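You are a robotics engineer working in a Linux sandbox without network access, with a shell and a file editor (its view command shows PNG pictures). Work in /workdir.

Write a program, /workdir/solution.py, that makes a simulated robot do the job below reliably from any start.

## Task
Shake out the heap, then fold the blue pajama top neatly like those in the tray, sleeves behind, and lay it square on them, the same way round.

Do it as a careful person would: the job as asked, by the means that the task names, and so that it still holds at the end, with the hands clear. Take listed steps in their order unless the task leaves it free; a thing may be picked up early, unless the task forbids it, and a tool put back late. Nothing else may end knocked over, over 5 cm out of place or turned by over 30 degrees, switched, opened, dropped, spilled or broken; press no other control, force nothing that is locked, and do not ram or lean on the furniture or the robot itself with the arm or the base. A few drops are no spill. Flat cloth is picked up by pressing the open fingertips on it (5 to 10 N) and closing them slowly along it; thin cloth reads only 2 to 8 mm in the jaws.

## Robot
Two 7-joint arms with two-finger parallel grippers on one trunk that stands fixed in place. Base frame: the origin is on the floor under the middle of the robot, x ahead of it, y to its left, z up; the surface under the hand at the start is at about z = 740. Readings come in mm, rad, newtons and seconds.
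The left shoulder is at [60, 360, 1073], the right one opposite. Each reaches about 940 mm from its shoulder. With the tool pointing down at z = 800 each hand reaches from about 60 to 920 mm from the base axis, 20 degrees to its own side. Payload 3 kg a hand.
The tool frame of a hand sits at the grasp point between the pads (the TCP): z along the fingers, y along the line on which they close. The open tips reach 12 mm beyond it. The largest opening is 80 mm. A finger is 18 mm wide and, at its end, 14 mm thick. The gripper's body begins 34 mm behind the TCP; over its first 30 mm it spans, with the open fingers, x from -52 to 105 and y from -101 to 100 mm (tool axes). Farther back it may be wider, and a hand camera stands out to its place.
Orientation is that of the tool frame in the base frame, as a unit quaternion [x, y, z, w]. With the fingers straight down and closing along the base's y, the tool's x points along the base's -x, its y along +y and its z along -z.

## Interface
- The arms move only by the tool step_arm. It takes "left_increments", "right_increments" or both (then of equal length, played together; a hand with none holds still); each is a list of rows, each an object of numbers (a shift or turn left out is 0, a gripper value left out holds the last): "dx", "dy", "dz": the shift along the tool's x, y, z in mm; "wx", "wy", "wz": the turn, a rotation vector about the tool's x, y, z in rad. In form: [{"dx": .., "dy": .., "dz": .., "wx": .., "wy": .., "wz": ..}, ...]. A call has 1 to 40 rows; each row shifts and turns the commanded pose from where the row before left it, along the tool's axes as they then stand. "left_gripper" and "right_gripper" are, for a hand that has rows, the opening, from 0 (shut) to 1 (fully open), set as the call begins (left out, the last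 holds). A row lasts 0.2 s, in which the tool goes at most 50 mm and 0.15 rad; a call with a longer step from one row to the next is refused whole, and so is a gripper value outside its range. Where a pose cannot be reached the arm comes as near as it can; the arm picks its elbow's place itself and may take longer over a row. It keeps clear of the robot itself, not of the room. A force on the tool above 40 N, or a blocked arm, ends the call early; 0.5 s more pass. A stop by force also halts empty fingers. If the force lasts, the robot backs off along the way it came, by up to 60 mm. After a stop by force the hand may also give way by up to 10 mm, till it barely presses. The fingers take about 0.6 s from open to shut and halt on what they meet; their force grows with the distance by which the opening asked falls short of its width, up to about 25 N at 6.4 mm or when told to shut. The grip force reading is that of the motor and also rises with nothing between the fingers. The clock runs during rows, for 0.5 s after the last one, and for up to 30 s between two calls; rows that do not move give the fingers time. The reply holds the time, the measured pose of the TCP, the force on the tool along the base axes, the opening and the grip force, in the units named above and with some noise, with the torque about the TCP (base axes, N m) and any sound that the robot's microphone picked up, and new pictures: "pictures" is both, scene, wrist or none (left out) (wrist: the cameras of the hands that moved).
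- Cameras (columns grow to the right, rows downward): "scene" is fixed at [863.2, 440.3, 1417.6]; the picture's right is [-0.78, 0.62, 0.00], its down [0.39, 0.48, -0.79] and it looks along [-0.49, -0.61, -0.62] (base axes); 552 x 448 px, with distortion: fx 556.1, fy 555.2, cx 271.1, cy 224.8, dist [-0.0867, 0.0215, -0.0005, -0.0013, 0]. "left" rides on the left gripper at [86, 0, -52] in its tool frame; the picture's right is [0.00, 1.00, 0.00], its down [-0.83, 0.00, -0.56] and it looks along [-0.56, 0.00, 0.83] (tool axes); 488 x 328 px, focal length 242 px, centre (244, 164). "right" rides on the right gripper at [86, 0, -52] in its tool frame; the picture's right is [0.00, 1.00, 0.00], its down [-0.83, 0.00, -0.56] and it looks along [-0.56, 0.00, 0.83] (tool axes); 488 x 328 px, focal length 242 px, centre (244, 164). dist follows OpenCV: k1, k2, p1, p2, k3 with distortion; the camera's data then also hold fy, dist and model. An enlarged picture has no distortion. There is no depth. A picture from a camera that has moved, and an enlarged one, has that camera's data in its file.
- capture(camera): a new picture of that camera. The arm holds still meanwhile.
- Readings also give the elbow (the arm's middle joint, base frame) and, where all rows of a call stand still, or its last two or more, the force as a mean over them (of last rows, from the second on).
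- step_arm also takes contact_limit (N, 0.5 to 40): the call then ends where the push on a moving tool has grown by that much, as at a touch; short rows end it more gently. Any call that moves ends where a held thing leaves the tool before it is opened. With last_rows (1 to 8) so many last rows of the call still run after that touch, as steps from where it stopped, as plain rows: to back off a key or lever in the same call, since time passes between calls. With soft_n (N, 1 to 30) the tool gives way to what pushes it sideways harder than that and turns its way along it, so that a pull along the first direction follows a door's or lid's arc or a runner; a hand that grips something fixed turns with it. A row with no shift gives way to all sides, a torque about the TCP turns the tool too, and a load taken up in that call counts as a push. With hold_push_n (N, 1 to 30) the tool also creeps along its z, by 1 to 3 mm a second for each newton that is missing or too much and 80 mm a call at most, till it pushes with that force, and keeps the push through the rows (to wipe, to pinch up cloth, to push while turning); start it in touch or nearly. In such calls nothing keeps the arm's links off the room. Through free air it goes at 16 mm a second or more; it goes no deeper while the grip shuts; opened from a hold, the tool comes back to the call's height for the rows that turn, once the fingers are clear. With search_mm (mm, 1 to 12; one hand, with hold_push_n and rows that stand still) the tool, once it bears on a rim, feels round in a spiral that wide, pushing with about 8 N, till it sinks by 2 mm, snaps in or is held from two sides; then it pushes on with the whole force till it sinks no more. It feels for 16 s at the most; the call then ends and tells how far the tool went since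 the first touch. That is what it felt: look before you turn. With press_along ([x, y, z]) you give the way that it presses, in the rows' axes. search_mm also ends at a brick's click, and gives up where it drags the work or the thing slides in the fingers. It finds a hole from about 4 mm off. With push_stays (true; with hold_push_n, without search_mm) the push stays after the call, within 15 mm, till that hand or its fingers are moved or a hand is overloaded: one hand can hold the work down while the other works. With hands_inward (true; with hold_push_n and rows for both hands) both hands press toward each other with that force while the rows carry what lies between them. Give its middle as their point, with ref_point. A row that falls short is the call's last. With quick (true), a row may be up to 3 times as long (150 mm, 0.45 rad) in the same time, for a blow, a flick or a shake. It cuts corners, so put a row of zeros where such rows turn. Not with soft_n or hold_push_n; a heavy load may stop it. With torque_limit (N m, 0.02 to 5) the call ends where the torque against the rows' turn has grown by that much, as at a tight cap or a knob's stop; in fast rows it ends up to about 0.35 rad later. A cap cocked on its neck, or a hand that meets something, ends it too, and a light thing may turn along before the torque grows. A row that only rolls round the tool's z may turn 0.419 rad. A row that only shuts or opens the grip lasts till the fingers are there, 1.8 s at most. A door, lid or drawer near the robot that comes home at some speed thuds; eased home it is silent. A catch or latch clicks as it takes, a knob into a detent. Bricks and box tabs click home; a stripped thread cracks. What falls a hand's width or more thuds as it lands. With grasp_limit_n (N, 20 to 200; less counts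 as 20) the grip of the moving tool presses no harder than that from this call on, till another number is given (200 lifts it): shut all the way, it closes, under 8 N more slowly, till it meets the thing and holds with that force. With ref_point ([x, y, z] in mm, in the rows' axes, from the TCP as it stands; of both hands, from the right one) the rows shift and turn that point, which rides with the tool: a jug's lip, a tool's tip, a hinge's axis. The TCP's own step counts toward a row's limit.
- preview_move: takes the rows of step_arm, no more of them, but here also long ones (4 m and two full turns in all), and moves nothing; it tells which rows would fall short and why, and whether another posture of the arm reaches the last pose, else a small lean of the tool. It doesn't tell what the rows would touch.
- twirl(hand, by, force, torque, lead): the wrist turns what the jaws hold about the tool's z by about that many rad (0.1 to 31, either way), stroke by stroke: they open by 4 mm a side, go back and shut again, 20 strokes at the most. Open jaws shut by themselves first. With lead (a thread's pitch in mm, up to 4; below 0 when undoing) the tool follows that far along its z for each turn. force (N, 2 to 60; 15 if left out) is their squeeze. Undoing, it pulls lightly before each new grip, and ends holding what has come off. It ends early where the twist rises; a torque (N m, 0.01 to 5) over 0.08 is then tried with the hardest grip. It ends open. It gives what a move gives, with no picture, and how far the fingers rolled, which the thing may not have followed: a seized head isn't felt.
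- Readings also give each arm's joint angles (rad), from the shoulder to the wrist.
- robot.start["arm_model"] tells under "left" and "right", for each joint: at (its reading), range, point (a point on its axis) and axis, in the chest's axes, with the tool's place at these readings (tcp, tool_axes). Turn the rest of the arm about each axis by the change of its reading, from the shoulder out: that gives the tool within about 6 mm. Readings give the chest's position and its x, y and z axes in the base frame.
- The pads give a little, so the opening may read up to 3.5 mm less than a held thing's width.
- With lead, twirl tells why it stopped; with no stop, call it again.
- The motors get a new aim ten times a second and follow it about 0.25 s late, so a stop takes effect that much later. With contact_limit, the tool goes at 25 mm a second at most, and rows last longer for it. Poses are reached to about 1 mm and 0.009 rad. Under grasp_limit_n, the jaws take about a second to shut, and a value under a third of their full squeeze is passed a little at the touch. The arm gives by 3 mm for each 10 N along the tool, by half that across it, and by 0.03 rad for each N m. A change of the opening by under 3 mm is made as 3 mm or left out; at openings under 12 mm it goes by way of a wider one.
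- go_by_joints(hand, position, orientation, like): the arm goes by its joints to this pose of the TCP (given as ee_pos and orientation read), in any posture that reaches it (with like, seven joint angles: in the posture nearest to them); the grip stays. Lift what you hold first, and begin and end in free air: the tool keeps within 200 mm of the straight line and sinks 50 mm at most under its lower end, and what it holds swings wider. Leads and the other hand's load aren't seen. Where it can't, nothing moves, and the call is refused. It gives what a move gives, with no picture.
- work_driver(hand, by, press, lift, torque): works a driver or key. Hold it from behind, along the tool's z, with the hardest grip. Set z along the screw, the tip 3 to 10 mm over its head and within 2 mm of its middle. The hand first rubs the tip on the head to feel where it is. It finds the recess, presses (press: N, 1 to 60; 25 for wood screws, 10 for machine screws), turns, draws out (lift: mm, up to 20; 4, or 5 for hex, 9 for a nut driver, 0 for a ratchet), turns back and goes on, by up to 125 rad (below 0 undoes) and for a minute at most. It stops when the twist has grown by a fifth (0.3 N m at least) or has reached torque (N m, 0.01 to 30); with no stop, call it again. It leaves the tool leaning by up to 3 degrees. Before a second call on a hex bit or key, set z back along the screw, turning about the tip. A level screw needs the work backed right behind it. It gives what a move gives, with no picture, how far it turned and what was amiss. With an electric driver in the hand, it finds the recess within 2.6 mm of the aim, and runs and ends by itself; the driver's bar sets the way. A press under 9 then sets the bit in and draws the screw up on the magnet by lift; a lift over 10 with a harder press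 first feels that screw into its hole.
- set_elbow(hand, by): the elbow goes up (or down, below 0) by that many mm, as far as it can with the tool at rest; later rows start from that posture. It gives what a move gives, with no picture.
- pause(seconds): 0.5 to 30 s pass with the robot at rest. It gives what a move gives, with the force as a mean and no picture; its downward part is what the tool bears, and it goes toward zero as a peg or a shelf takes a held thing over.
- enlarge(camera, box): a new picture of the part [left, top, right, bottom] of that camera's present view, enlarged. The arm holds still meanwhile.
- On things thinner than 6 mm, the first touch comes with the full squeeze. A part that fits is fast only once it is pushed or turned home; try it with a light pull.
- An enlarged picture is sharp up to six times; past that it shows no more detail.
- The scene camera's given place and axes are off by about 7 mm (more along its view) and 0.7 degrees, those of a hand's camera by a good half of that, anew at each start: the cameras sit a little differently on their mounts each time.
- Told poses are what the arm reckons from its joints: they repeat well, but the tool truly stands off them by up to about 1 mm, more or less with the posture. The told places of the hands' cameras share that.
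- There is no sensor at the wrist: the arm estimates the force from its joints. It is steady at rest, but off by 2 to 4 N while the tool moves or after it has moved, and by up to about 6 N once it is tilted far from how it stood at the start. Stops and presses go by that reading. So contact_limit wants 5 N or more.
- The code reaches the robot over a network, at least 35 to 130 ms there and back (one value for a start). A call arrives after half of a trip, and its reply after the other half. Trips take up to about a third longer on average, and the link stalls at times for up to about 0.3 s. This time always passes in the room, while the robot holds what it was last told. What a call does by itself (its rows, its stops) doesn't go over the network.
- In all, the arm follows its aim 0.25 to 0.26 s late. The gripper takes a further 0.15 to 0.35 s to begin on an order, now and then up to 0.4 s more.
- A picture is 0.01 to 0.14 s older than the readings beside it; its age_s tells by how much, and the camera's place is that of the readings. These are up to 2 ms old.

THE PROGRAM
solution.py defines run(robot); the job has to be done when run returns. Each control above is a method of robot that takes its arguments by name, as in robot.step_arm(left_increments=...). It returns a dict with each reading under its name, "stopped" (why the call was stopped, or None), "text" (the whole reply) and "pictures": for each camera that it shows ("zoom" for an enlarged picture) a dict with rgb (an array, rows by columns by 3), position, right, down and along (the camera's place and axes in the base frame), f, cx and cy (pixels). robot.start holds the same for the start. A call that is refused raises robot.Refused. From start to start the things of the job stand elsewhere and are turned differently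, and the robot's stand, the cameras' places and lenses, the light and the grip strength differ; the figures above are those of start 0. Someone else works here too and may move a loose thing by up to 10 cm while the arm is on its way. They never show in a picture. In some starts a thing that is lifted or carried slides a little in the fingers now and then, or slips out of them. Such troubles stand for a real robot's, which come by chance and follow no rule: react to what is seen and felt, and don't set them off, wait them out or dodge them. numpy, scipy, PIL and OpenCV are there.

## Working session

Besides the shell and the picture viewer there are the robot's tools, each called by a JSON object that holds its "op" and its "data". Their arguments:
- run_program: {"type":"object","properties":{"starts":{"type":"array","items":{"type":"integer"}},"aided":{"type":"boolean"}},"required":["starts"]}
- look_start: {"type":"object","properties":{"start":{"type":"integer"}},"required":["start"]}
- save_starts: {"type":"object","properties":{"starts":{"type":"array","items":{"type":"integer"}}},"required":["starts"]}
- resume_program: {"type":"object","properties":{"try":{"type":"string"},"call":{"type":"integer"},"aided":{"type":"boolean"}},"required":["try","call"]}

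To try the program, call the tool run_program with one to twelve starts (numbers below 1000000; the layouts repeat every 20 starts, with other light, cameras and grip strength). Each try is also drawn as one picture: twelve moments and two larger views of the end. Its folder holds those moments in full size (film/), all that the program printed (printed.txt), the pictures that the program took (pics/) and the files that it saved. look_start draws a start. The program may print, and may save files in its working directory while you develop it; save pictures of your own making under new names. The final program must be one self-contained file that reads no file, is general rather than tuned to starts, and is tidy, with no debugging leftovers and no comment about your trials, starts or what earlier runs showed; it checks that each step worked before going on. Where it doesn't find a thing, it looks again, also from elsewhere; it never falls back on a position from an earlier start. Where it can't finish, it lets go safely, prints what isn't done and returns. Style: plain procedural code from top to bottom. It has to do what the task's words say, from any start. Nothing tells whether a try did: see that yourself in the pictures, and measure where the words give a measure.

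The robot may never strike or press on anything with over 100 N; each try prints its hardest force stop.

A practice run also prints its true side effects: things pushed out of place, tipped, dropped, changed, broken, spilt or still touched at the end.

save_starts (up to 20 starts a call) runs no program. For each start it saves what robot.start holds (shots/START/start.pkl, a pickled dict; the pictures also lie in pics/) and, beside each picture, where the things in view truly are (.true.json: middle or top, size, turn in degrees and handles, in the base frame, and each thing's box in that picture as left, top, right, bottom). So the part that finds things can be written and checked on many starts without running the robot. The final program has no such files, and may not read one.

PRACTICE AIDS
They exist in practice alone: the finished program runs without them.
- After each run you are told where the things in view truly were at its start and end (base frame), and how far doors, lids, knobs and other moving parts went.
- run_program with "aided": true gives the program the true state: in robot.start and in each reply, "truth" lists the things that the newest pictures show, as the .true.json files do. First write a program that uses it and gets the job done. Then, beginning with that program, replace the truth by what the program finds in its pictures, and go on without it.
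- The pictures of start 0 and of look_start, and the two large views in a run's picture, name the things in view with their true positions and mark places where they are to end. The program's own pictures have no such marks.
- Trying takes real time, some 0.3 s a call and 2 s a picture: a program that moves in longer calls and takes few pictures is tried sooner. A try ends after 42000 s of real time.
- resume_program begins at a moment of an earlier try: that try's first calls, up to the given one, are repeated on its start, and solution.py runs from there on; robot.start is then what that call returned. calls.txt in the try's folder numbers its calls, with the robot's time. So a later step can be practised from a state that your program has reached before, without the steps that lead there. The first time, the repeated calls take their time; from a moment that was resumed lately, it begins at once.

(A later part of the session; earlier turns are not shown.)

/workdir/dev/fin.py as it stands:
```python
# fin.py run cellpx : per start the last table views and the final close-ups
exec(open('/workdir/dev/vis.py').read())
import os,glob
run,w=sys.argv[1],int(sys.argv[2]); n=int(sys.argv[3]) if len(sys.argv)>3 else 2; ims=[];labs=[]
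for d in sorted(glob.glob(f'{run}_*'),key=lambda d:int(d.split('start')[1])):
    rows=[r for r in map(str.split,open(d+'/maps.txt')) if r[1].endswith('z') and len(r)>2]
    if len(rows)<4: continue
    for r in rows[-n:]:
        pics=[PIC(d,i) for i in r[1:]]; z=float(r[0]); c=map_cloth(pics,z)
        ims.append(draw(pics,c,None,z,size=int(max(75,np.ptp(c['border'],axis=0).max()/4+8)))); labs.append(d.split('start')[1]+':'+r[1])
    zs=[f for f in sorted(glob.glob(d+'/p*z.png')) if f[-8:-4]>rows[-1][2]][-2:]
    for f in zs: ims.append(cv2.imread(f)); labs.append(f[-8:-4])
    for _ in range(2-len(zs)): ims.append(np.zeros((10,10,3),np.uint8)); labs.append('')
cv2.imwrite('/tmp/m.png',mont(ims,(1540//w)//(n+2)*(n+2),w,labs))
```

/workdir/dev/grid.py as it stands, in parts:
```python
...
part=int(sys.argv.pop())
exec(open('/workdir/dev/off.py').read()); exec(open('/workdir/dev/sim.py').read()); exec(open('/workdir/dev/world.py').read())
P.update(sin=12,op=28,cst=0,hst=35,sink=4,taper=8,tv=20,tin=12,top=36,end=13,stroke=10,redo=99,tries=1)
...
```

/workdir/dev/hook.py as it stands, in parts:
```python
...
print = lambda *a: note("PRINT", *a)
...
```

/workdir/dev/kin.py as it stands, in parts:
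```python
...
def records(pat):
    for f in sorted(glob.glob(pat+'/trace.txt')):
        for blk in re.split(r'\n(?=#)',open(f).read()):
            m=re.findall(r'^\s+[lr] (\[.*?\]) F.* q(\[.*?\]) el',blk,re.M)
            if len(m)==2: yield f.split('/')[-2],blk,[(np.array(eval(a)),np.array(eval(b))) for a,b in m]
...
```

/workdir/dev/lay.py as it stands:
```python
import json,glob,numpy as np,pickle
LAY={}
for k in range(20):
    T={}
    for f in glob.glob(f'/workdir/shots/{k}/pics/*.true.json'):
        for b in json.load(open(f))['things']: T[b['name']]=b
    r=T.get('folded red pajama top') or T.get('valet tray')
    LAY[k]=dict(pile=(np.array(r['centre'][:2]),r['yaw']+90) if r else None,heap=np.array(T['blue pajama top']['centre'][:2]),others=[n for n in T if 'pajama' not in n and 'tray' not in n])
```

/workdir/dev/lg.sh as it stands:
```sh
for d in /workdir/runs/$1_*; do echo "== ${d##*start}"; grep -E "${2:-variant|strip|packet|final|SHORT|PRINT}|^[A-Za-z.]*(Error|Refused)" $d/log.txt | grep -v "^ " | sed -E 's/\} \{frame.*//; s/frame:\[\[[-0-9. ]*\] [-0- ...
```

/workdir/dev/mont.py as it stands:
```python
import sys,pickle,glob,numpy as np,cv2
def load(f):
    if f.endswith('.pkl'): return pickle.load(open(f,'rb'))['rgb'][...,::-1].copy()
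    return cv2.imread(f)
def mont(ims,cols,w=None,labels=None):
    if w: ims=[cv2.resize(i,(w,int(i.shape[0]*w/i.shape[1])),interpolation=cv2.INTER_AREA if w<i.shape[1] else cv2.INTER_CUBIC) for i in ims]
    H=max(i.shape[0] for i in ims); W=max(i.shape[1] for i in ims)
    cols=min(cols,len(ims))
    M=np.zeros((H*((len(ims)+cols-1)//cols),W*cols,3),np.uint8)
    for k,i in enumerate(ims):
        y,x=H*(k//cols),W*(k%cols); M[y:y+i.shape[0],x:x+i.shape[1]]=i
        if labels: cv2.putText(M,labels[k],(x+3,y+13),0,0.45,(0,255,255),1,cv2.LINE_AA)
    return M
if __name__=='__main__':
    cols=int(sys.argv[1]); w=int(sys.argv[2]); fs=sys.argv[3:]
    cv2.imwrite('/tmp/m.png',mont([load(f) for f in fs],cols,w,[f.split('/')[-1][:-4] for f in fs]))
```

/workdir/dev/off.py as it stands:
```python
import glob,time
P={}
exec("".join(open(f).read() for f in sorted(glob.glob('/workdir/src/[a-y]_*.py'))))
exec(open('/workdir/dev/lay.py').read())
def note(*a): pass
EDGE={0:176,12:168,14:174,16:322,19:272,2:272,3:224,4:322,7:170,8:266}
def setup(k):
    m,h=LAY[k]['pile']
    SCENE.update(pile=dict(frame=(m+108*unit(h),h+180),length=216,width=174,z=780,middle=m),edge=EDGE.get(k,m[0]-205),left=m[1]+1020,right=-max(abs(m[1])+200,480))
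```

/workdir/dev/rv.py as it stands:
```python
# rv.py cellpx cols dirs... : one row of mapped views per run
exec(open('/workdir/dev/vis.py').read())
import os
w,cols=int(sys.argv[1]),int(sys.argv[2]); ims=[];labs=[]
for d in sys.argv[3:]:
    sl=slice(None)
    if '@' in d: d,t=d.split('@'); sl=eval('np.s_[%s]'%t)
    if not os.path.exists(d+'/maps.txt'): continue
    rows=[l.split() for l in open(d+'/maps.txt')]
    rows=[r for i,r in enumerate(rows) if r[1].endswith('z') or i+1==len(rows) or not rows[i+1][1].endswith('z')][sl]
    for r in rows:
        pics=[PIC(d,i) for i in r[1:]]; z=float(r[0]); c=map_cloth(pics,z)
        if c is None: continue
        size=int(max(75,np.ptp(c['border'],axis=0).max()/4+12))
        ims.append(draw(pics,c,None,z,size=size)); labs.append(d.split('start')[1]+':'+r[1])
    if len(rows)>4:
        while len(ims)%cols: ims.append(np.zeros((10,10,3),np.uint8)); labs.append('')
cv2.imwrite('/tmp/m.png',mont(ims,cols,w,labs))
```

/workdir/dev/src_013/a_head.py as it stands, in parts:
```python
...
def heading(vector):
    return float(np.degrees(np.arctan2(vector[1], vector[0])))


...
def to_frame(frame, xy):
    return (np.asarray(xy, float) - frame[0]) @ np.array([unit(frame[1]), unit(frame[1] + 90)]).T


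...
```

```bash
cd /workdir/runs && bash ../dev/lg.sh 013 "strip|packet|final|MISHAP|EXC" 150; python3 ../dev/fin.py 013 190 3; grep -h "! " 013_*/trace.txt | sed -E 's/[-0-9.]+/N/g' | sort | uniq -c | sort -rn | cut -c1-200 | head -20
```

```text
== 21
76 strip {middle:[557 108] length:439 width:180 excess:5 fill:0.94}
93 packet {middle:[490 183] length:217 width:185 excess:2.61 fill:0.93}
122 final {middle:[414 -214] length:241 width:192 excess:5 fill:0.95} 0 off [-2.59 10 20 7]
== 24
77 strip {middle:[589 130] length:433 width:189 excess:6 fill:0.97}
93 packet {middle:[573 232] length:210 width:189 excess:4 fill:0.94}
124 final {middle:[535 -384] length:232 width:196 excess:5 fill:0.94} 1536 off [7 -5 6 24]
== 27
76 strip {middle:[498 72] length:429 width:177 excess:8 fill:0.97}
92 packet {middle:[442 151] length:221 width:180 excess:4 fill:0.94}
125 final {middle:[382 -345] length:241 width:183 excess:11 fill:0.97} 292 off [3 11 12 3]
== 28
80 strip {middle:[541 92] length:435 width:184 excess:11 fill:0.98}
97 packet {middle:[490 180] length:221 width:190 excess:6 fill:0.95}
128 final {middle:[465 -483] length:239 width:194 excess:4 fill:0.94} 336 off [-6 12 21 5]
== 29
78 strip {middle:[501 66] length:431 width:192 excess:6 fill:0.97}
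93 packet {middle:[444 150] length:212 width:196 excess:2.63 fill:0.93}
125 final {middle:[452 -342] length:243 width:203 excess:6 fill:0.96} 0 off [13 13 7 17]
== 32
81 strip {middle:[488 59] length:440 width:185 excess:15 fill:0.97}
97 packet {middle:[435 149] length:217 width:189 excess:10 fill:0.96}
127 final {middle:[379 -418] length:234 width:211 excess:16 fill:0.94} 0 off [5 26 4 23]
== 33
76 strip {middle:[557 110] length:437 width:192 excess:6 fill:0.97}
93 packet {middle:[512 198] length:219 width:199 excess:5 fill:0.94}
123 final {middle:[449 -416] length:242 width:207 excess:4 fill:0.93} 32 off [-0.19 7 16 24]
== 35
76 strip {middle:[558 119] length:435 width:167 excess:5 fill:0.99}
97 packet {middle:[503 198] length:214 width:172 excess:3 fill:0.95}
128 final {middle:[511 -306] length:241 width:182 excess:5 fill:0.95} 0 off [9 -6 11 11]
== 37
76 strip {middle:[556 165] length:440 width:193 excess:6 fill:0.97}
92 packet {middle:[520 260] length:219 width:193 excess:6 fill:0.95}
123 final {middle:[464 -232] length:239 width:210 excess:17 fill:0.99} 0 off [9 37 5 17]
== 39
76 strip {middle:[535 210] length:433 width:180 excess:7 fill:0.98}
92 packet {middle:[498 304] length:214 width:183 excess:2.78 fill:0.95}
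121 final {middle:[468 -182] length:231 width:193 excess:10 fill:0.95} 0 off [-5 15 16 7]
     23     ! left hand out of reach, approached as far as the arm can: row N
      7     ! stopped in row N (left hand): the force on the tool changed by as much as was asked; the commanded pose now lies on the row's line, as far along as the tool got
      5     ! stopped in row N (right hand): the force on the tool changed by as much as was asked; the commanded pose now lies on the row's line, as far along as the tool got
      4     ! right hand out of reach, approached as far as the arm can: row N
```

View /tmp/m.png

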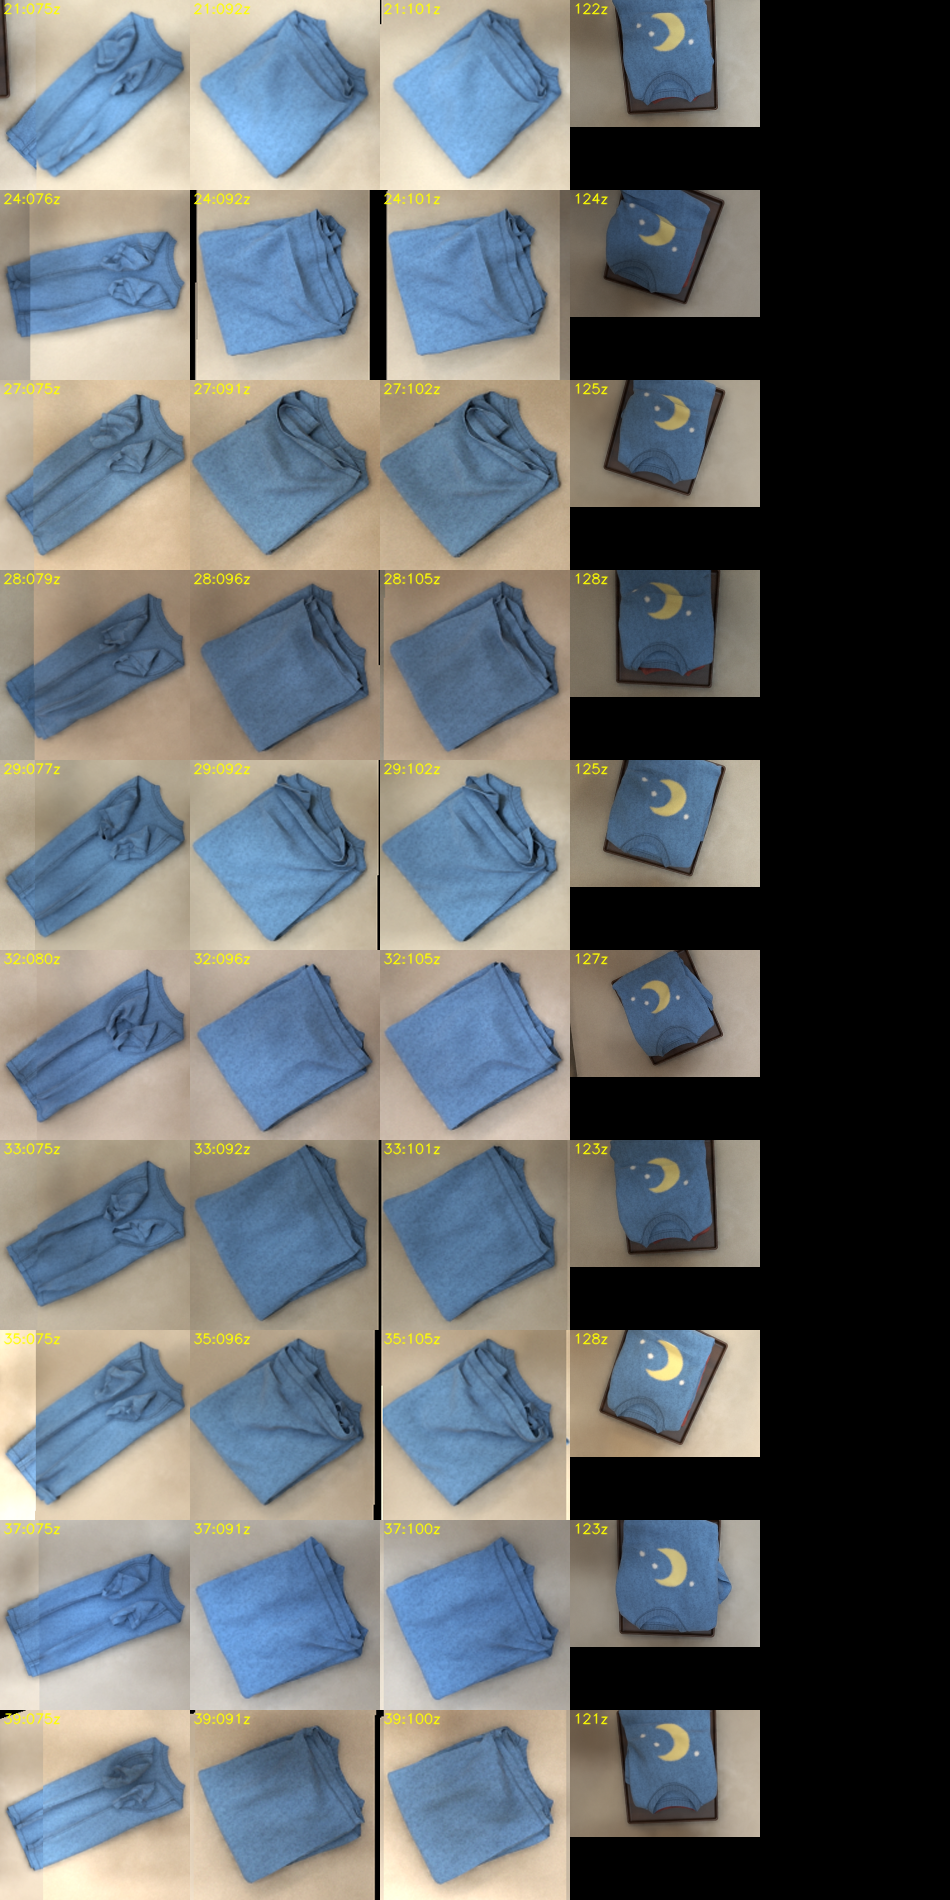

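```bash
cd /workdir/runs && for d in 013_*; do echo -n "${d##*start}: "; awk '/^#/{c=$1" "$5} /out of reach/{printf "%s %s r%s; ",c,$2,$NF}' $d/trace.txt; grep "    T" $d/trace.txt | tail -1 | grep -o "top_z.*"; done
```

```text
21: #84 0 left r1; #86 0 left r1; top_z:824 corners:[[524 -294 794] [507 -117 794] [305 -132 800] [318 -319 807]]}
24: #64 0 left r1; #85 0 left r1; #104 0 left r1; top_z:832 corners:[[654 -320 787] [466 -257 791] [409 -435 814] [588 -493 774]]}
27: #88 0 left r1; #94 0 left r1; #99 0 left r1; #111 0 left r1; top_z:826 corners:[[496 -272 784] [298 -239 809] [255 -404 812] [458 -455 794]]}
28: #61 0 right r1; #88 0 left r1; #90 0 left r1; top_z:825 corners:[[567 -579 795] [553 -386 788] [355 -397 816] [360 -576 804]]}
29: #59 0 left r1; #71 0 right r1; #99 0 left r1; #120 0 right r1; top_z:820 corners:[[579 -286 785] [366 -224 798] [319 -410 803] [513 -480 785]]}
32: #63 0 left r1; #93 0 left r1; #122 0 left r1; top_z:824 corners:[[512 -474 783] [419 -287 801] [244 -385 807] [320 -543 799]]}
33: #84 0 left r1; #86 0 left r1; top_z:822 corners:[[558 -495 787] [521 -302 790] [328 -328 810] [346 -518 800]]}
35: #88 0 left r1; #90 0 left r1; #123 0 right r1; top_z:828 corners:[[631 -248 791] [436 -179 807] [376 -338 824] [573 -417 788]]}
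37: #84 0 left r1; #103 0 left r1; top_z:821 corners:[[573 -138 777] [363 -143 800] [354 -324 800] [547 -354 779]]}
39: #78 0 left r1; top_z:830 corners:[[572 -266 793] [551 -82 783] [363 -102 807] [376 -280 816]]}
```

```bash
cd /workdir/runs && ls 013_start37/film 013_start37 | grep -v "^p[0-9]" | tr '\n' ' '; python3 -c "
import cv2;print(cv2.imread('013_start37/film.png').shape)"; grep -A4 -E "^#(10[2-9]|11[0-9]) " 013_start37/trace.txt | grep -E "^#|^    l" | cut -c1-75 | paste - - | cut -c1-150 | head -30
```

```text
013_start37: calls.txt film film.png log.txt maps.txt pics printed.txt solution.py trace.txt  013_start37/film: 00_0s.png 01_11s.png 02_36s.png 03_48s.png 04_65s.png 05_79s.png 06_98s.png 07_112s.png 08_135s.png 09_153s.png 10_182s.png 11_192s.png (1000, 1280, 3)
#102 t153.2 r879 step_arm 11 {left_gripper:0.45 right_gripper:0.45} stop=No	    l [646.1, 218.5, 869.4] F[0.10 1.10 1.90] gap 36.5 0.1 q[-0.3, 0.6, 0.
#103 t154.2 r880 set_elbow 0 {hand:left by:200} stop=None	    l [646.8, 218.0, 869.9] F[-0.10 -0.10 0.80] gap 36.5 0.1 q[-0.1, 0.6, 0
#104 t-1.0 r881 capture 0 {camera:left} stop=None	#105 t-1.0 r881 capture 0 {camera:right} stop=None
#106 t155.8 r888 step_arm 4 {} stop=None	    l [629.0, 208.7, 764.9] F[-0.20 -0.50 3] gap 36.5 0.1 q[-0.1, 0.7, 0.3,
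#107 t156.7 r903 step_arm 2 {hold_push_n:7 left_gripper:0.45 right_gripper:	    l [629.1, 209.2, 762.7] F[-0.90 -0.70 6] gap 36.5 0.0 q[-0.1, 0.8, 0.3
#108 t162.3 r990 step_arm 1 {hold_push_n:7 pictures:none left_gripper:0 rig	    l [628.2, 209.2, 761.5] F[1.30 -0.40 9] gap 8.0 3.0 q[-0.1, 0.8, 0.3, 
#109 t165.6 r1033 step_arm 14 {pictures:none left_gripper:0 right_gripper:0	    l [576.0, 341.4, 1061.3] F[-0.70 -0.10 0.10] gap 4.2 26.0 q[-0.4, 0.1,
#110 t167.2 r1051 step_arm 5 {pictures:none left_gripper:0 right_gripper:0}	    l [583.9, 246.2, 1064.1] F[-0.30 -0.20 0.50] gap 4.2 26.4 q[-0.3, 0.1,
#111 t168.9 r1070 step_arm 5 {pictures:none left_gripper:0 right_gripper:0}	    l [588.2, 148.6, 1063.8] F[-0.40 0 0.90] gap 4.2 25.9 q[-0.2, 0.1, 0.5
#112 t170.5 r1088 step_arm 5 {pictures:none left_gripper:0 right_gripper:0}	    l [592.2, 51.7, 1064.3] F[-0.20 0.50 -1.30] gap 4.2 25.8 q[-0.1, 0.2, 
#113 t171.8 r1103 step_arm 4 {pictures:none left_gripper:0 right_gripper:0}	    l [593.1, -52.9, 1065.7] F[0.10 -0.10 1.60] gap 4.2 26.2 q[0.1, 0.4, 0
#114 t173.2 r1119 step_arm 4 {pictures:none left_gripper:0 right_gripper:0}	    l [593.3, -158.6, 1064.2] F[-0.50 -0.70 1.40] gap 4.2 26.4 q[0.4, 0.6,
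#115 t174.1 r1130 step_arm 2 {pictures:wrist} stop=None	    l [593.4, -158.2, 1063.7] F[-0.80 -0.40 1.10] gap 4.2 26.0 q[0.4, 0.6, 
#116 t178.6 r1194 step_arm 19 {pictures:none left_gripper:0 right_gripper:0	    l [366.3, -161.7, 819.9] F[0.20 -1.90 0.90] gap 4.2 26.4 q[0.5, 0.6, 0
#117 t180.1 r1215 step_arm 1 {pictures:none left_gripper:0.62 right_gripper	    l [366.5, -161.9, 820.3] F[-0.30 -1.30 1.20] gap 50.5 0.1 q[0.5, 0.6, 
#118 t181.7 r1229 step_arm 5 {} stop=None	    l [355.5, -141.4, 901.5] F[-0.40 0.40 1.30] gap 50.5 0.0 q[0.4, 0.3, 0.
#119 t185.0 r1231 step_arm 13 {left_gripper:1.00 right_gripper:1.00} stop=N	    l [480.1, 300.3, 1170.7] F[-0.30 -1.60 0.80] gap 80.2 0.0 q[-0.1, -0.4
#120 t-1.0 r1232 capture 0 {camera:right} stop=None	
```

View /workdir/runs/013_start37/film.png

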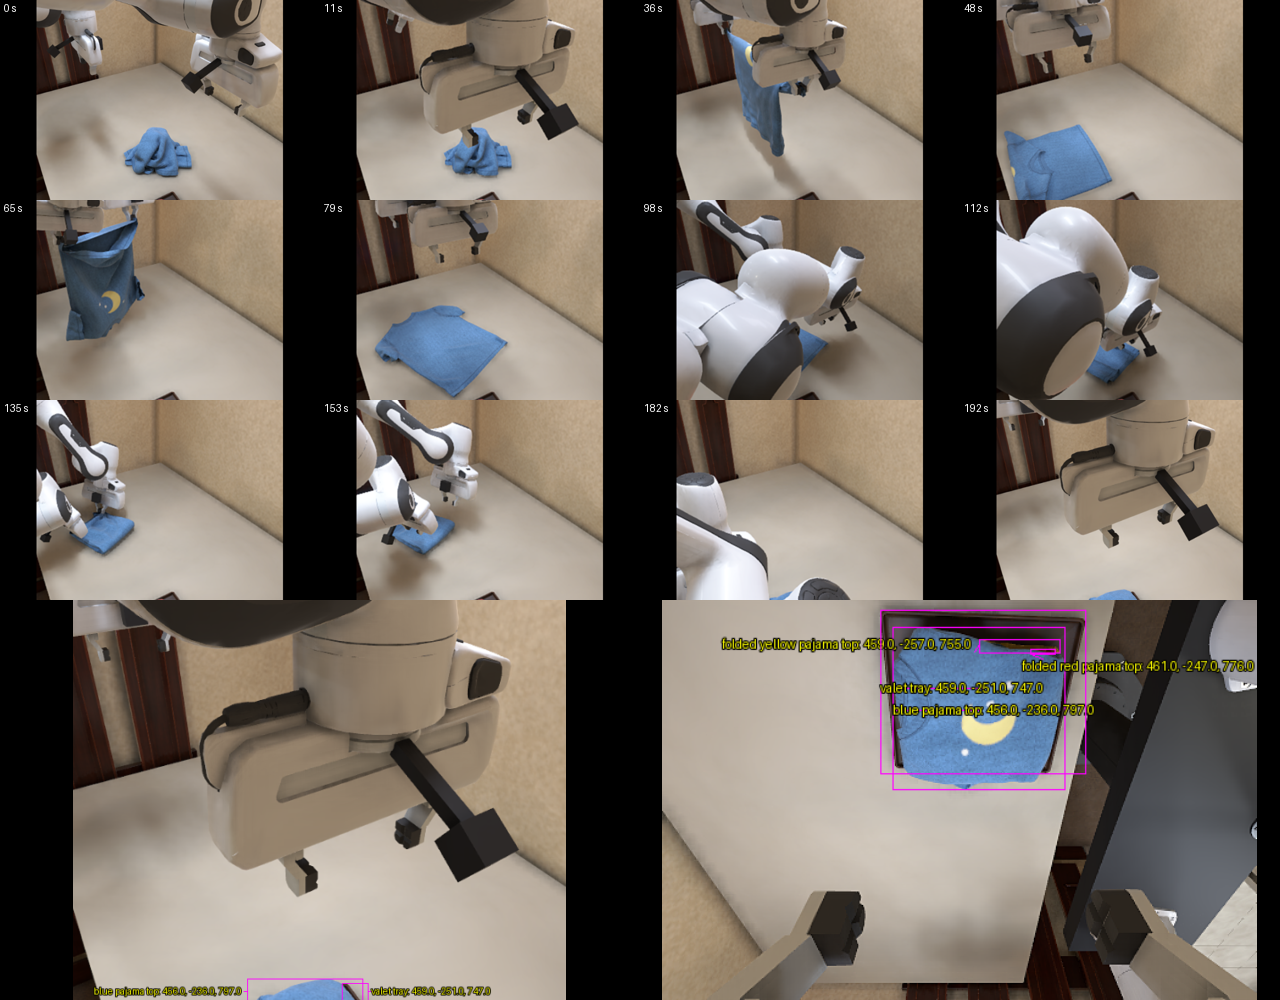

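```bash
cd /workdir/runs && cat > ../dev/tru.py <<'EOF'
# tru.py run : true hem corners on the table, hanging and at the end; true final box in the pile's frame
exec(open('/workdir/dev/off.py').read())
import re,sys
def arr(s): return np.array(eval(re.sub(r'(?<=[\d\]]) (?=[-\d\[])',',',s)),float)
for d in sorted(glob.glob(f'/workdir/runs/{sys.argv[1]}_*'),key=lambda d:int(d.split('start')[1])):
    k=int(d.split('start')[1]); B=re.split(r'\n(?=#)',open(d+'/trace.txt').read()); log=open(d+'/log.txt').read(); o='%d %s'%(k,(re.search(r'tag:([^ }]*)',log) or '  ')[1])
    def T(b):
        m=re.search(r'own_corners:(.*) neck:(.*) lies.*top_z:(\d+) corners:(.*)\}',b); return m and (arr(m[1]),arr(m[2]),int(m[3]),arr(m[4]))
    m=re.findall(r'#(\d+) t\d+ packet \{frame:\[(\[.*?\]) (\S+)\].*length:(\d+) width:(\d+)',log)
    if m:
        m=m[-1]; f=(arr(m[1]),float(m[2])); t=T(B[int(m[0])-1]) or T(B[int(m[0])-3]); o+=' pk%sx%sx%d hem%s'%(m[3],m[4],t[2]-740,to_frame(f,t[0][:2,:2]).round().astype(int).tolist())
    for b in [b for b in B if 'pictures:wrist' in b and T(b)][-1:]:
        l,r=[np.array(eval(x)) for x in re.findall(r'^\s+[lr] (\[.*?\]) F',b,re.M)]; f=((l+r)[:2]/2,heading(l-r)-90); t=T(b); p=np.vstack([t[0][:2],t[1]])
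        o+=' hang%s'%np.c_[to_frame(f,p[:,:2]),l[2]-p[:,2]].round().astype(int).tolist()
    if 'final' in log:
        t=[T(b) for b in B if T(b)][-1]; mm,h=LAY[k%20]['pile']; f=(mm,h+180); c=to_frame(f,t[3][:,:2]); s=np.sort(c,0)
        o+=' END u%d,%d v%d,%d h%d neck%d hemv%s'%(-s[:2,0].mean()-114.5,s[2:,0].mean()-114.5,-s[:2,1].mean()-94.5,s[2:,1].mean()-94.5,t[2]-787,to_frame(f,t[1][:2])[1],to_frame(f,t[0][:2,:2])[:,1].round().astype(int).tolist())
    print(o.replace(', ',','))
EOF
python3 ../dev/tru.py 013; n() { grep "pictures:wrist" 013_start$1/trace.txt | cut -d' ' -f1 | tr -d '#'; }; python3 ../dev/mont.py 4 380 $(for k in 37 32 35 28; do echo 013_start$k/p$(n $k)l.png 013_start$k/p$(n $k)r.png; done); python3 -c "
import json,glob
for f in glob.glob('/workdir/shots/17/pics/*right*.true.json'):
    j=json.load(open(f)); print({k:v for k,v in j.items() if k!='things'}); [print(t) for t in j['things']]"
```

```text
21   pk217x185x41 hem[[36,55],[21,-26]] hang[[-12,58,193],[-14,-52,191],[9,-12,218]] END u-32,8 v-6,0 h37 neck10 hemv[-65,53]
24   pk210x189x45 hem[[12,21],[16,-57]] hang[[10,33,184],[-23,-79,180],[18,-16,211]] END u-16,-18 v-14,10 h45 neck41 hemv[-38,103]
27   pk221x180x39 hem[[25,23],[29,-36]] hang[[-10,53,195],[-22,-57,180],[30,5,225]] END u-20,-4 v0,-10 h39 neck-8 hemv[-67,56]
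28   pk221x190x41 hem[[35,15],[19,-26]] hang[[-2,29,168],[-13,-46,186],[17,-17,208]] END u-30,3 v1,-4 h38 neck13 hemv[-43,40]
29   pk212x196x42 hem[[22,31],[28,-51]] hang[[-8,63,188],[-23,-72,188],[16,-10,231]] END u-8,-7 v3,5 h33 neck13 hemv[-81,66]
32   pk217x189x37 hem[[13,36],[10,-25]] hang[[-17,107,203],[-8,-52,204],[19,-22,224]] END u-19,-7 v-5,8 h37 neck24 hemv[-116,59]
33   pk219x199x41 hem[[31,13],[13,-55]] hang[[-1,49,188],[-15,-93,193],[11,-13,219]] END u-30,5 v-7,11 h35 neck14 hemv[-47,97]
35   pk214x172x44 hem[[26,41],[20,-34]] hang[[1,60,205],[-15,-43,184],[32,-4,218]] END u-13,-6 v-16,2 h41 neck17 hemv[-61,56]
37   pk219x193x39 hem[[19,34],[22,-42]] hang[[-37,135,195],[-21,-82,192],[22,-15,230]] END u-15,-11 v12,-2 h34 neck13 hemv[-119,79]
39   pk214x183x41 hem[[13,22],[17,-28]] hang[[-14,43,200],[-18,-54,193],[20,-1,213]] END u-30,-6 v2,-9 h43 neck-3 hemv[-46,64]
{'time_s': 0.0}
{'name': 'blue pajama top', 'centre': [641.0, 15.0, 772.0], 'corners': [[747.0, -7.0, 742.0], [550.0, 96.0, 743.0], [531.0, 42.0, 744.0], [713.0, -90.0, 748.0]], 'top_z': 851.0, 'own_corners': [[565.0, -7.0, 741.0], [634.0, 17.0, 741.0], [711.0, -71.0, 741.0], [570.0, 78.0, 741.0]], 'lies_open': 0.21, 'neck': [728.0, 11.0, 745.0], 'box': [297, 51, 433, 180]}
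{'name': 'folded red pajama top', 'centre': [461.0, -247.0, 776.0], 'size': [189.0, 229.0, 21.0], 'yaw': -91.0, 'tilt': 0, 'foot_top_z': [766.0, 787.0], 'box': [120, 0, 268, 85]}
{'name': 'folded yellow pajama top', 'centre': [459.0, -257.0, 755.0], 'size': [189.0, 229.0, 21.0], 'yaw': -94.0, 'tilt': 0, 'foot_top_z': [743.0, 767.0]}
{'name': 'valet tray', 'centre': [459.0, -251.0, 747.0], 'size': [240.0, 280.0, 14.0], 'yaw': -92.0, 'tilt': 0, 'foot_top_z': [740.0, 754.0], 'box': [101, 0, 287, 102]}
```

View /tmp/m.png

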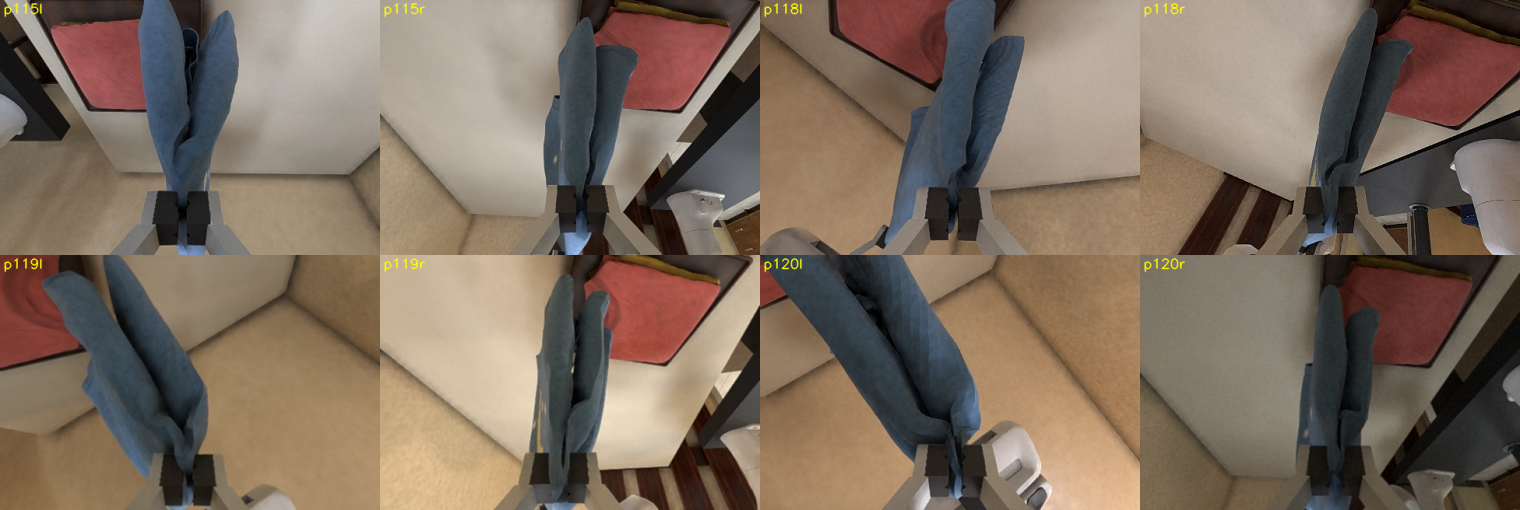

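```bash
cd /workdir/runs && for k in 3 12 2 16 4; do echo "$k $(head -1 010_start$k/log.txt | grep -o 'end.*tv:..') $(grep -E 'final|SHORT|Error' 010_start$k/log.txt | tail -1| cut -c1-140)"; grep "    T" 010_start$k/trace.txt | tail -1 | cut -c1-150; done; python3 ../dev/mont.py 5 300 $(for k in 3 12 2 16 4; do ls 010_start$k/p*z.png | tail -1; done)
```

```text
3 end:-1 top:46 tin:32 tv:20 #93 t175 final {frame:[[536 -512] 144] length:346 width:177 excess:36 fill:0.90} {frame:[[539 -446] -178] length:215 width:173 excess:5 fill
    T {own_corners:[[501 -379 814] [517 -514 802] [253 -372 756] [339 -314 756]] neck:[238 -268 742] lies_open:0.45 top_z:828 corners:[[545 -382 807] 
12 end:-1 top:40 tin:36 tv:20 RuntimeError: stopped in row 19 (right hand): the arm was blocked; the commanded pose is now the measured one
    T {own_corners:[[329 -170 982] [279 -286 985] [232 -168 755] [364 -141 756]] neck:[280 -61 742] lies_open:0.29 top_z:1008 corners:[[437 -167 793] 
2 end:-1 top:46 tin:32 tv:20 #93 t171 final {frame:[[562 -422] 139] length:331 width:170 excess:32 fill:0.88} {frame:[[568 -330] -171] length:215 width:175 excess:4 fill
    T {own_corners:[[545 -313 803] [553 -363 804] [343 -254 773] [395 -234 762]] neck:[305 -167 742] lies_open:0.40 top_z:845 corners:[[562 -354 788] 
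16 end:-1 top:40 tin:36 tv:20 #95 t176 final {frame:[[645 -424] -160] length:272 width:193 excess:19 fill:0.89} {frame:[[651 -403] -160] length:217 width:175 excess:2.56 
    T {own_corners:[[617 -366 804] [634 -465 797] [565 -536 790] [338 -487 743]] neck:[541 -560 774] lies_open:0.37 top_z:826 corners:[[646 -504 801] 
4 end:-1 top:46 tin:32 tv:20 RuntimeError: stopped in row 10 (right hand): the arm was blocked; the commanded pose is now the measured one
    T {own_corners:[[483 -291 904] [462 -422 894] [441 -396 815] [350 -311 741]] neck:[415 -445 838] lies_open:0.27 top_z:921 corners:[[481 -444 803] 
```

View /tmp/m.png

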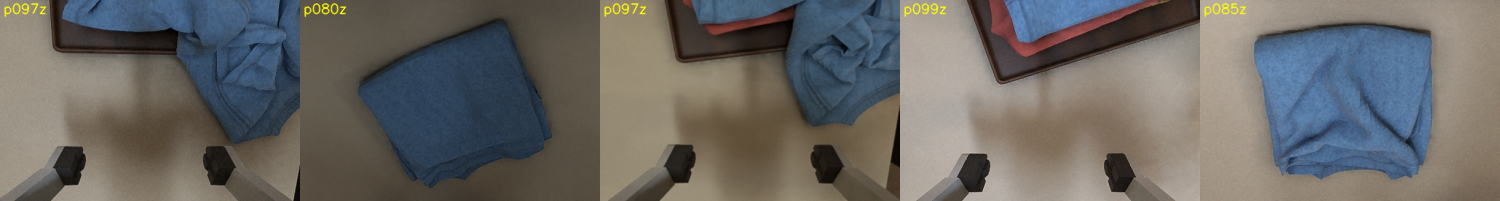

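```bash
cd /workdir/runs && cat > ../dev/tru2.py <<'EOF'
exec(open('/workdir/dev/tru.py').read().split('for d in')[0])
def T(b):
    m=re.search(r'own_corners:(.*) neck:(.*) lies_open:(\S+) top_z:(\d+) corners:(.*)\}',b); return m and (arr(m[1]),arr(m[2]),int(m[4]),arr(m[5]),m[3])
I=lambda a:str(np.round(a).astype(int).tolist()).replace(' ','')
for d in sorted(glob.glob(f'/workdir/runs/{sys.argv[1]}_*'),key=lambda d:int(d.split('start')[1])):
    k=int(d.split('start')[1]); B=re.split(r'\n(?=#)',open(d+'/trace.txt').read()); log=open(d+'/log.txt').read(); o='%d'%k
    for name in ('state','half','strip','packet'):
        m=re.findall(r'#(\d+) t\d+ '+name+r' (?:\{frame:)?\[(\[.*?\]) (\S+)\]',log)
        if not m: continue
        m=m[-1]; f=(arr(m[1]),float(m[2])); t=T(B[int(m[0])-1]) or T(B[int(m[0])-3])
        o+=' | h%d n%s'%(t[2]-740,I(to_frame(f,t[1][:2])))
        if name=='state': o+=' op'+t[4]
        if name in('state','strip'): o+=' hem%s tip%s'%(I(to_frame(f,t[0][:2,:2])[:,1]),I(np.c_[to_frame(f,t[0][2:,:2]),t[0][2:,2]-740]))
    print(o)
EOF
python3 ../dev/tru2.py 013; z() { grep -E "z .*z" 013_start$1/maps.txt | sed -n "$2p" | cut -d' ' -f$3; }; python3 ../dev/mont.py 3 500 $(for k in 37 24; do for i in 3 4 5; do echo 013_start$k/p$(z $k $i 2).png; done; done)
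```

```text
21 | h31 n[16,4] op0.92 hem[148,-143] tip[[134,-142,9],[144,161,1]] | h33 n[19,0] | h36 n[16,3] hem[52,-26] tip[[133,-74,15],[144,42,18]] | h41 n[15,6]
24 | h25 n[17,-16] op0.92 hem[145,-158] tip[[140,-162,1],[124,147,8]] | h33 n[15,-11] | h33 n[17,-11] hem[27,-59] tip[[131,-65,21],[128,48,13]] | h45 n[17,-14]
27 | h27 n[12,-4] op0.92 hem[142,-163] tip[[133,-151,6],[129,151,9]] | h37 n[11,-3] | h34 n[12,3] hem[28,-36] tip[[119,-76,22],[122,47,12]] | h39 n[12,-1]
28 | h33 n[11,-12] op0.92 hem[132,-155] tip[[150,-161,7],[124,147,8]] | h40 n[13,-18] | h40 n[16,-17] hem[22,-19] tip[[157,-60,13],[123,56,14]] | h41 n[17,-21]
29 | h33 n[13,0] op0.93 hem[151,-157] tip[[139,-155,1],[130,166,1]] | h41 n[12,1] | h39 n[13,6] hem[37,-43] tip[[139,-58,12],[120,60,22]] | h42 n[15,10]
32 | h25 n[3,-9] op0.96 hem[161,-152] tip[[120,-192,1],[113,143,8]] | h34 n[2,-10] | h33 n[12,-5] hem[28,-25] tip[[124,-10,7],[123,59,12]] | h37 n[13,-11]
33 | h30 n[8,-4] op0.94 hem[142,-164] tip[[127,-174,7],[123,163,11]] | h34 n[5,-15] | h34 n[10,-16] hem[31,-47] tip[[134,-48,11],[120,45,12]] | h41 n[9,-13]
35 | h30 n[7,-6] op0.91 hem[138,-150] tip[[121,-153,9],[122,161,10]] | h33 n[8,-3] | h33 n[8,-4] hem[44,-37] tip[[100,-71,21],[125,35,16]] | h44 n[8,-6]
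37 | h32 n[18,7] op0.92 hem[156,-154] tip[[127,-157,7],[142,160,8]] | h32 n[16,1] | h38 n[20,18] hem[53,-36] tip[[128,-47,13],[137,71,23]] | h39 n[21,16]
39 | h33 n[10,-7] op0.92 hem[150,-141] tip[[122,-157,9],[117,162,9]] | h45 n[11,-5] | h45 n[12,0] hem[30,-33] tip[[121,-45,15],[107,46,19]] | h41 n[12,-4]
```

View /tmp/m.png

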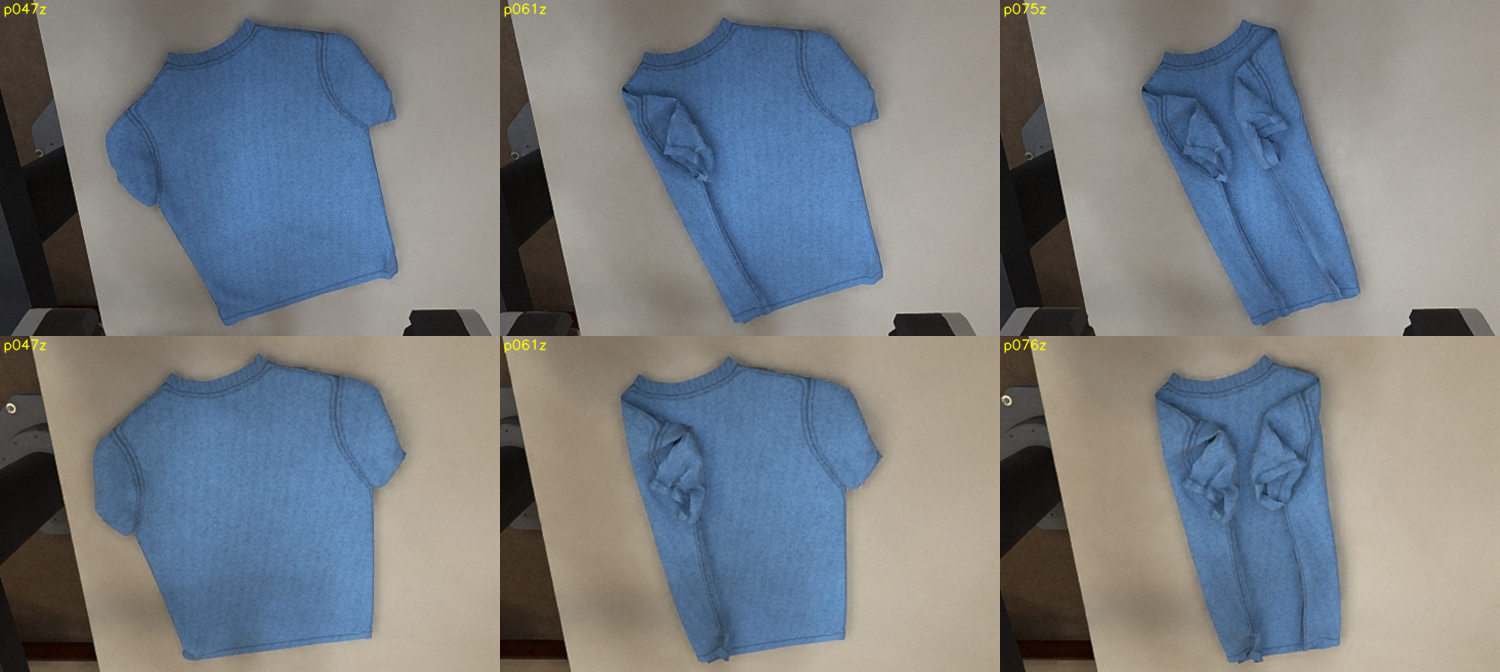

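```bash
cd /workdir/runs && cat > /tmp/t.py <<'EOF'
exec(open('/workdir/dev/tru2.py').read().replace("split('for d in')","split('for d'+' in')").split('for d in')[0])
for d in sorted(glob.glob('/workdir/runs/00[89]_start[037]'))+sorted(glob.glob('/workdir/runs/010_start[037]')):
    for b in re.split(r'\n(?=#)',open(d+'/trace.txt').read())[:50]:
        t=T(b); lr=[np.array(eval(x)) for x in re.findall(r'^\s+[lr] (\[.*?\]) F',b,re.M)]
        if t and lr and t[0][:2,2].min()>1000:
            l,r=lr; f=((l+r)[:2]/2,heading(l-r)-90); p=np.vstack([t[0][2:],t[1]]); print(d[-10:],b.split()[0],round(l[2]),I(np.c_[to_frame(f,p[:,:2]),416-l[2]+p[:,2]]))
EOF
python3 /tmp/t.py; ls 013_*/film/0[34]* | grep -E "_(6[0-9]|7[0-4])s" | tr '\n' ' '; python3 ../dev/mont.py 4 385 $(ls 013_*/film/0[345]* | grep -E "_(6[3-9]|7[0-4])s" | head -8)
```

```text
008_start0 #26 1142 [[41,-183,73],[-1,183,89],[20,-14,19]]
008_start0 #27 1126 [[-35,-196,76],[-24,181,88],[31,-13,32]]
008_start0 #38 1141 [[-8,-193,83],[5,171,97],[0,-12,21]]
008_start0 #39 1126 [[15,-185,82],[26,165,98],[1,-12,32]]
008_start3 #26 1143 [[-2,-173,67],[27,161,105],[15,-9,19]]
008_start3 #27 1141 [[32,-175,69],[9,170,92],[8,-4,17]]
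008_start3 #28 1128 [[8,-183,64],[-10,173,91],[24,-2,30]]
008_start3 #39 1142 [[-6,-187,81],[-16,163,108],[0,2,24]]
008_start3 #40 1142 [[26,-163,77],[-1,159,106],[-1,7,21]]
008_start3 #41 1127 [[22,-174,77],[1,158,105],[-1,1,31]]
008_start7 #26 1142 [[-15,-183,71],[10,186,109],[34,-17,23]]
008_start7 #27 1140 [[15,-181,69],[17,169,90],[-13,-5,18]]
008_start7 #28 1127 [[-2,-185,67],[5,177,90],[26,-1,36]]
008_start7 #39 1141 [[-18,-188,86],[3,173,100],[7,-10,19]]
008_start7 #40 1140 [[8,-172,82],[27,161,99],[-4,-8,18]]
008_start7 #41 1127 [[0,-181,77],[19,162,96],[6,-5,31]]
009_start0 #26 1176 [[-17,-185,96],[10,171,121],[-39,-7,21]]
009_start0 #27 1176 [[3,-169,89],[-3,159,101],[-20,-3,14]]
009_start0 #28 1160 [[-17,-177,97],[-19,153,98],[-75,-14,21]]
009_start3 #26 1177 [[-12,-163,89],[19,170,113],[-25,-10,22]]
009_start3 #27 1177 [[-1,-148,80],[6,167,101],[-9,-6,15]]
009_start3 #28 1162 [[-26,-162,95],[-19,167,99],[-40,-20,21]]
009_start7 #26 1177 [[12,-194,72],[-18,194,114],[-12,-8,11]]
009_start7 #27 1176 [[31,-180,68],[-51,155,96],[-8,-3,6]]
009_start7 #28 1163 [[28,-175,68],[-47,159,99],[-7,1,6]]
010_start0 #34 1177 [[-37,-190,80],[10,206,116],[-33,8,11]]
010_start0 #35 1178 [[12,-146,65],[-35,203,93],[-2,18,4]]
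010_start0 #36 1160 [[-5,-156,67],[-57,199,94],[-31,10,8]]
010_start3 #34 1179 [[-24,-191,108],[-2,174,106],[-35,-15,20]]
010_start3 #35 1179 [[5,-157,92],[2,158,94],[-23,-10,15]]
010_start3 #36 1161 [[-21,-165,96],[-23,157,92],[-53,-17,21]]
010_start7 #34 1177 [[-29,-173,72],[4,190,106],[-37,-8,9]]
010_start7 #35 1177 [[10,-145,60],[-3,152,78],[0,2,1]]
010_start7 #36 1163 [[20,-152,60],[13,149,80],[-41,7,1]]
013_start21/film/04_68s.png 013_start24/film/04_65s.png 013_start27/film/04_69s.png 013_start28/film/04_66s.png 013_start29/film/04_63s.png 013_start32/film/04_63s.png 013_start33/film/04_67s.png 013_start35/film/04_71s.png 013_start37/film/04_65s.png 013_start39/film/04_68s.png 
```

View /tmp/m.png

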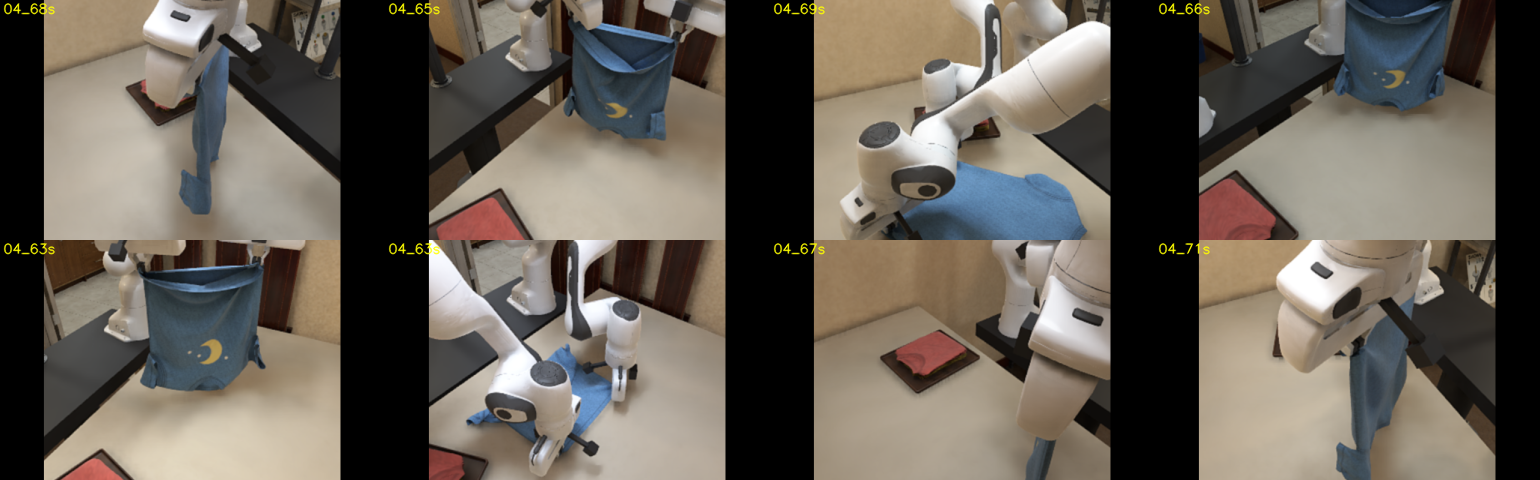

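```bash
cd /workdir/runs && cat > /tmp/t.py <<'EOF'
exec(open('/workdir/dev/tru2.py').read().replace("split('for d in')","split('for d'+' in')").split('for d in')[0])
for d in sorted(glob.glob('/workdir/runs/00[789]_start[037]'))+sorted(glob.glob('/workdir/runs/01[02]_start*')):
    o=d[-11:].lstrip('/'); last=''
    for b in re.split(r'\n(?=#)',open(d+'/trace.txt').read() if glob.glob(d+'/trace.txt') else ''):
        t=T(b)
        if t and 'enlarge' in b.split('\n')[0] and t[2]<800:
            hem=t[0][:2,:2].mean(0); L=np.linalg.norm(hem-t[1][:2]); f=(t[1][:2],heading(hem-t[1][:2]))
            s=' h%d'%(t[2]-740)+(I(to_frame(f,t[0][2:,:2])[:,1]) if L>350 else 'P' if L<80 else '')
            if 'left' in b.split('\n')[0] and s!=last: o+=s; last=s
    print(o)
EOF
python3 /tmp/t.py; grep -n -i -B1 -A6 "draw\|tuck" ../dev/src_012/e_work.py | head -50
```

```text
007_start0
007_start3
007_start7
008_start0 h35 h31[-200,198] h30[-180,185] h30[-175,235]
008_start3 h35 h31[-189,167] h31[-179,147] h36[-247,147]
008_start7 h35 h34[-181,177] h32[-181,177] h33[-246,182]
009_start0 h38 h32[-154,180] h39[-56,175] h39[-50,23] h56
009_start3 h35 h34[-152,167] h40[-36,160] h37[-24,58] h44P
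009_start7 h38 h27[-170,222] h34[-73,211] h36[-99,-16] h55
010_start0 h39 h31[-169,183] h32[-35,175] h36[-71,4] h40P
010_start1
010_start10 h39 h27[-158,171] h29[-50,157] h28[-48,32] h43P
010_start12 h38 h32[-166,160] h37[-62,130] h31[-90,43] h36P
010_start14 h38 h28[-166,157] h43[-57,144] h34[-68,43] h39P
010_start16 h37 h31[-157,162] h39[-68,152] h39[-88,50] h49P
010_start19 h41 h28[-169,147] h32[-35,132] h38[-37,48] h39P
010_start2 h37 h34[-184,158] h36[-17,147] h38[-15,39] h37P
010_start3 h34 h29[-160,158] h38[-43,154] h29[-57,49] h44P
010_start4 h39 h37[-176,171] h36[-57,164] h37[-60,38]
010_start7 h38 h28[-160,157] h37[-31,144] h44[-63,55] h39P
010_start8 h36
012_start11
012_start18
012_start2
012_start5
012_start6
```

```bash
cd /workdir/runs && python3 ../dev/rv.py 300 5 $(for d in 013_*; do echo $d@1:2; done)
```

```text
(no output)
```

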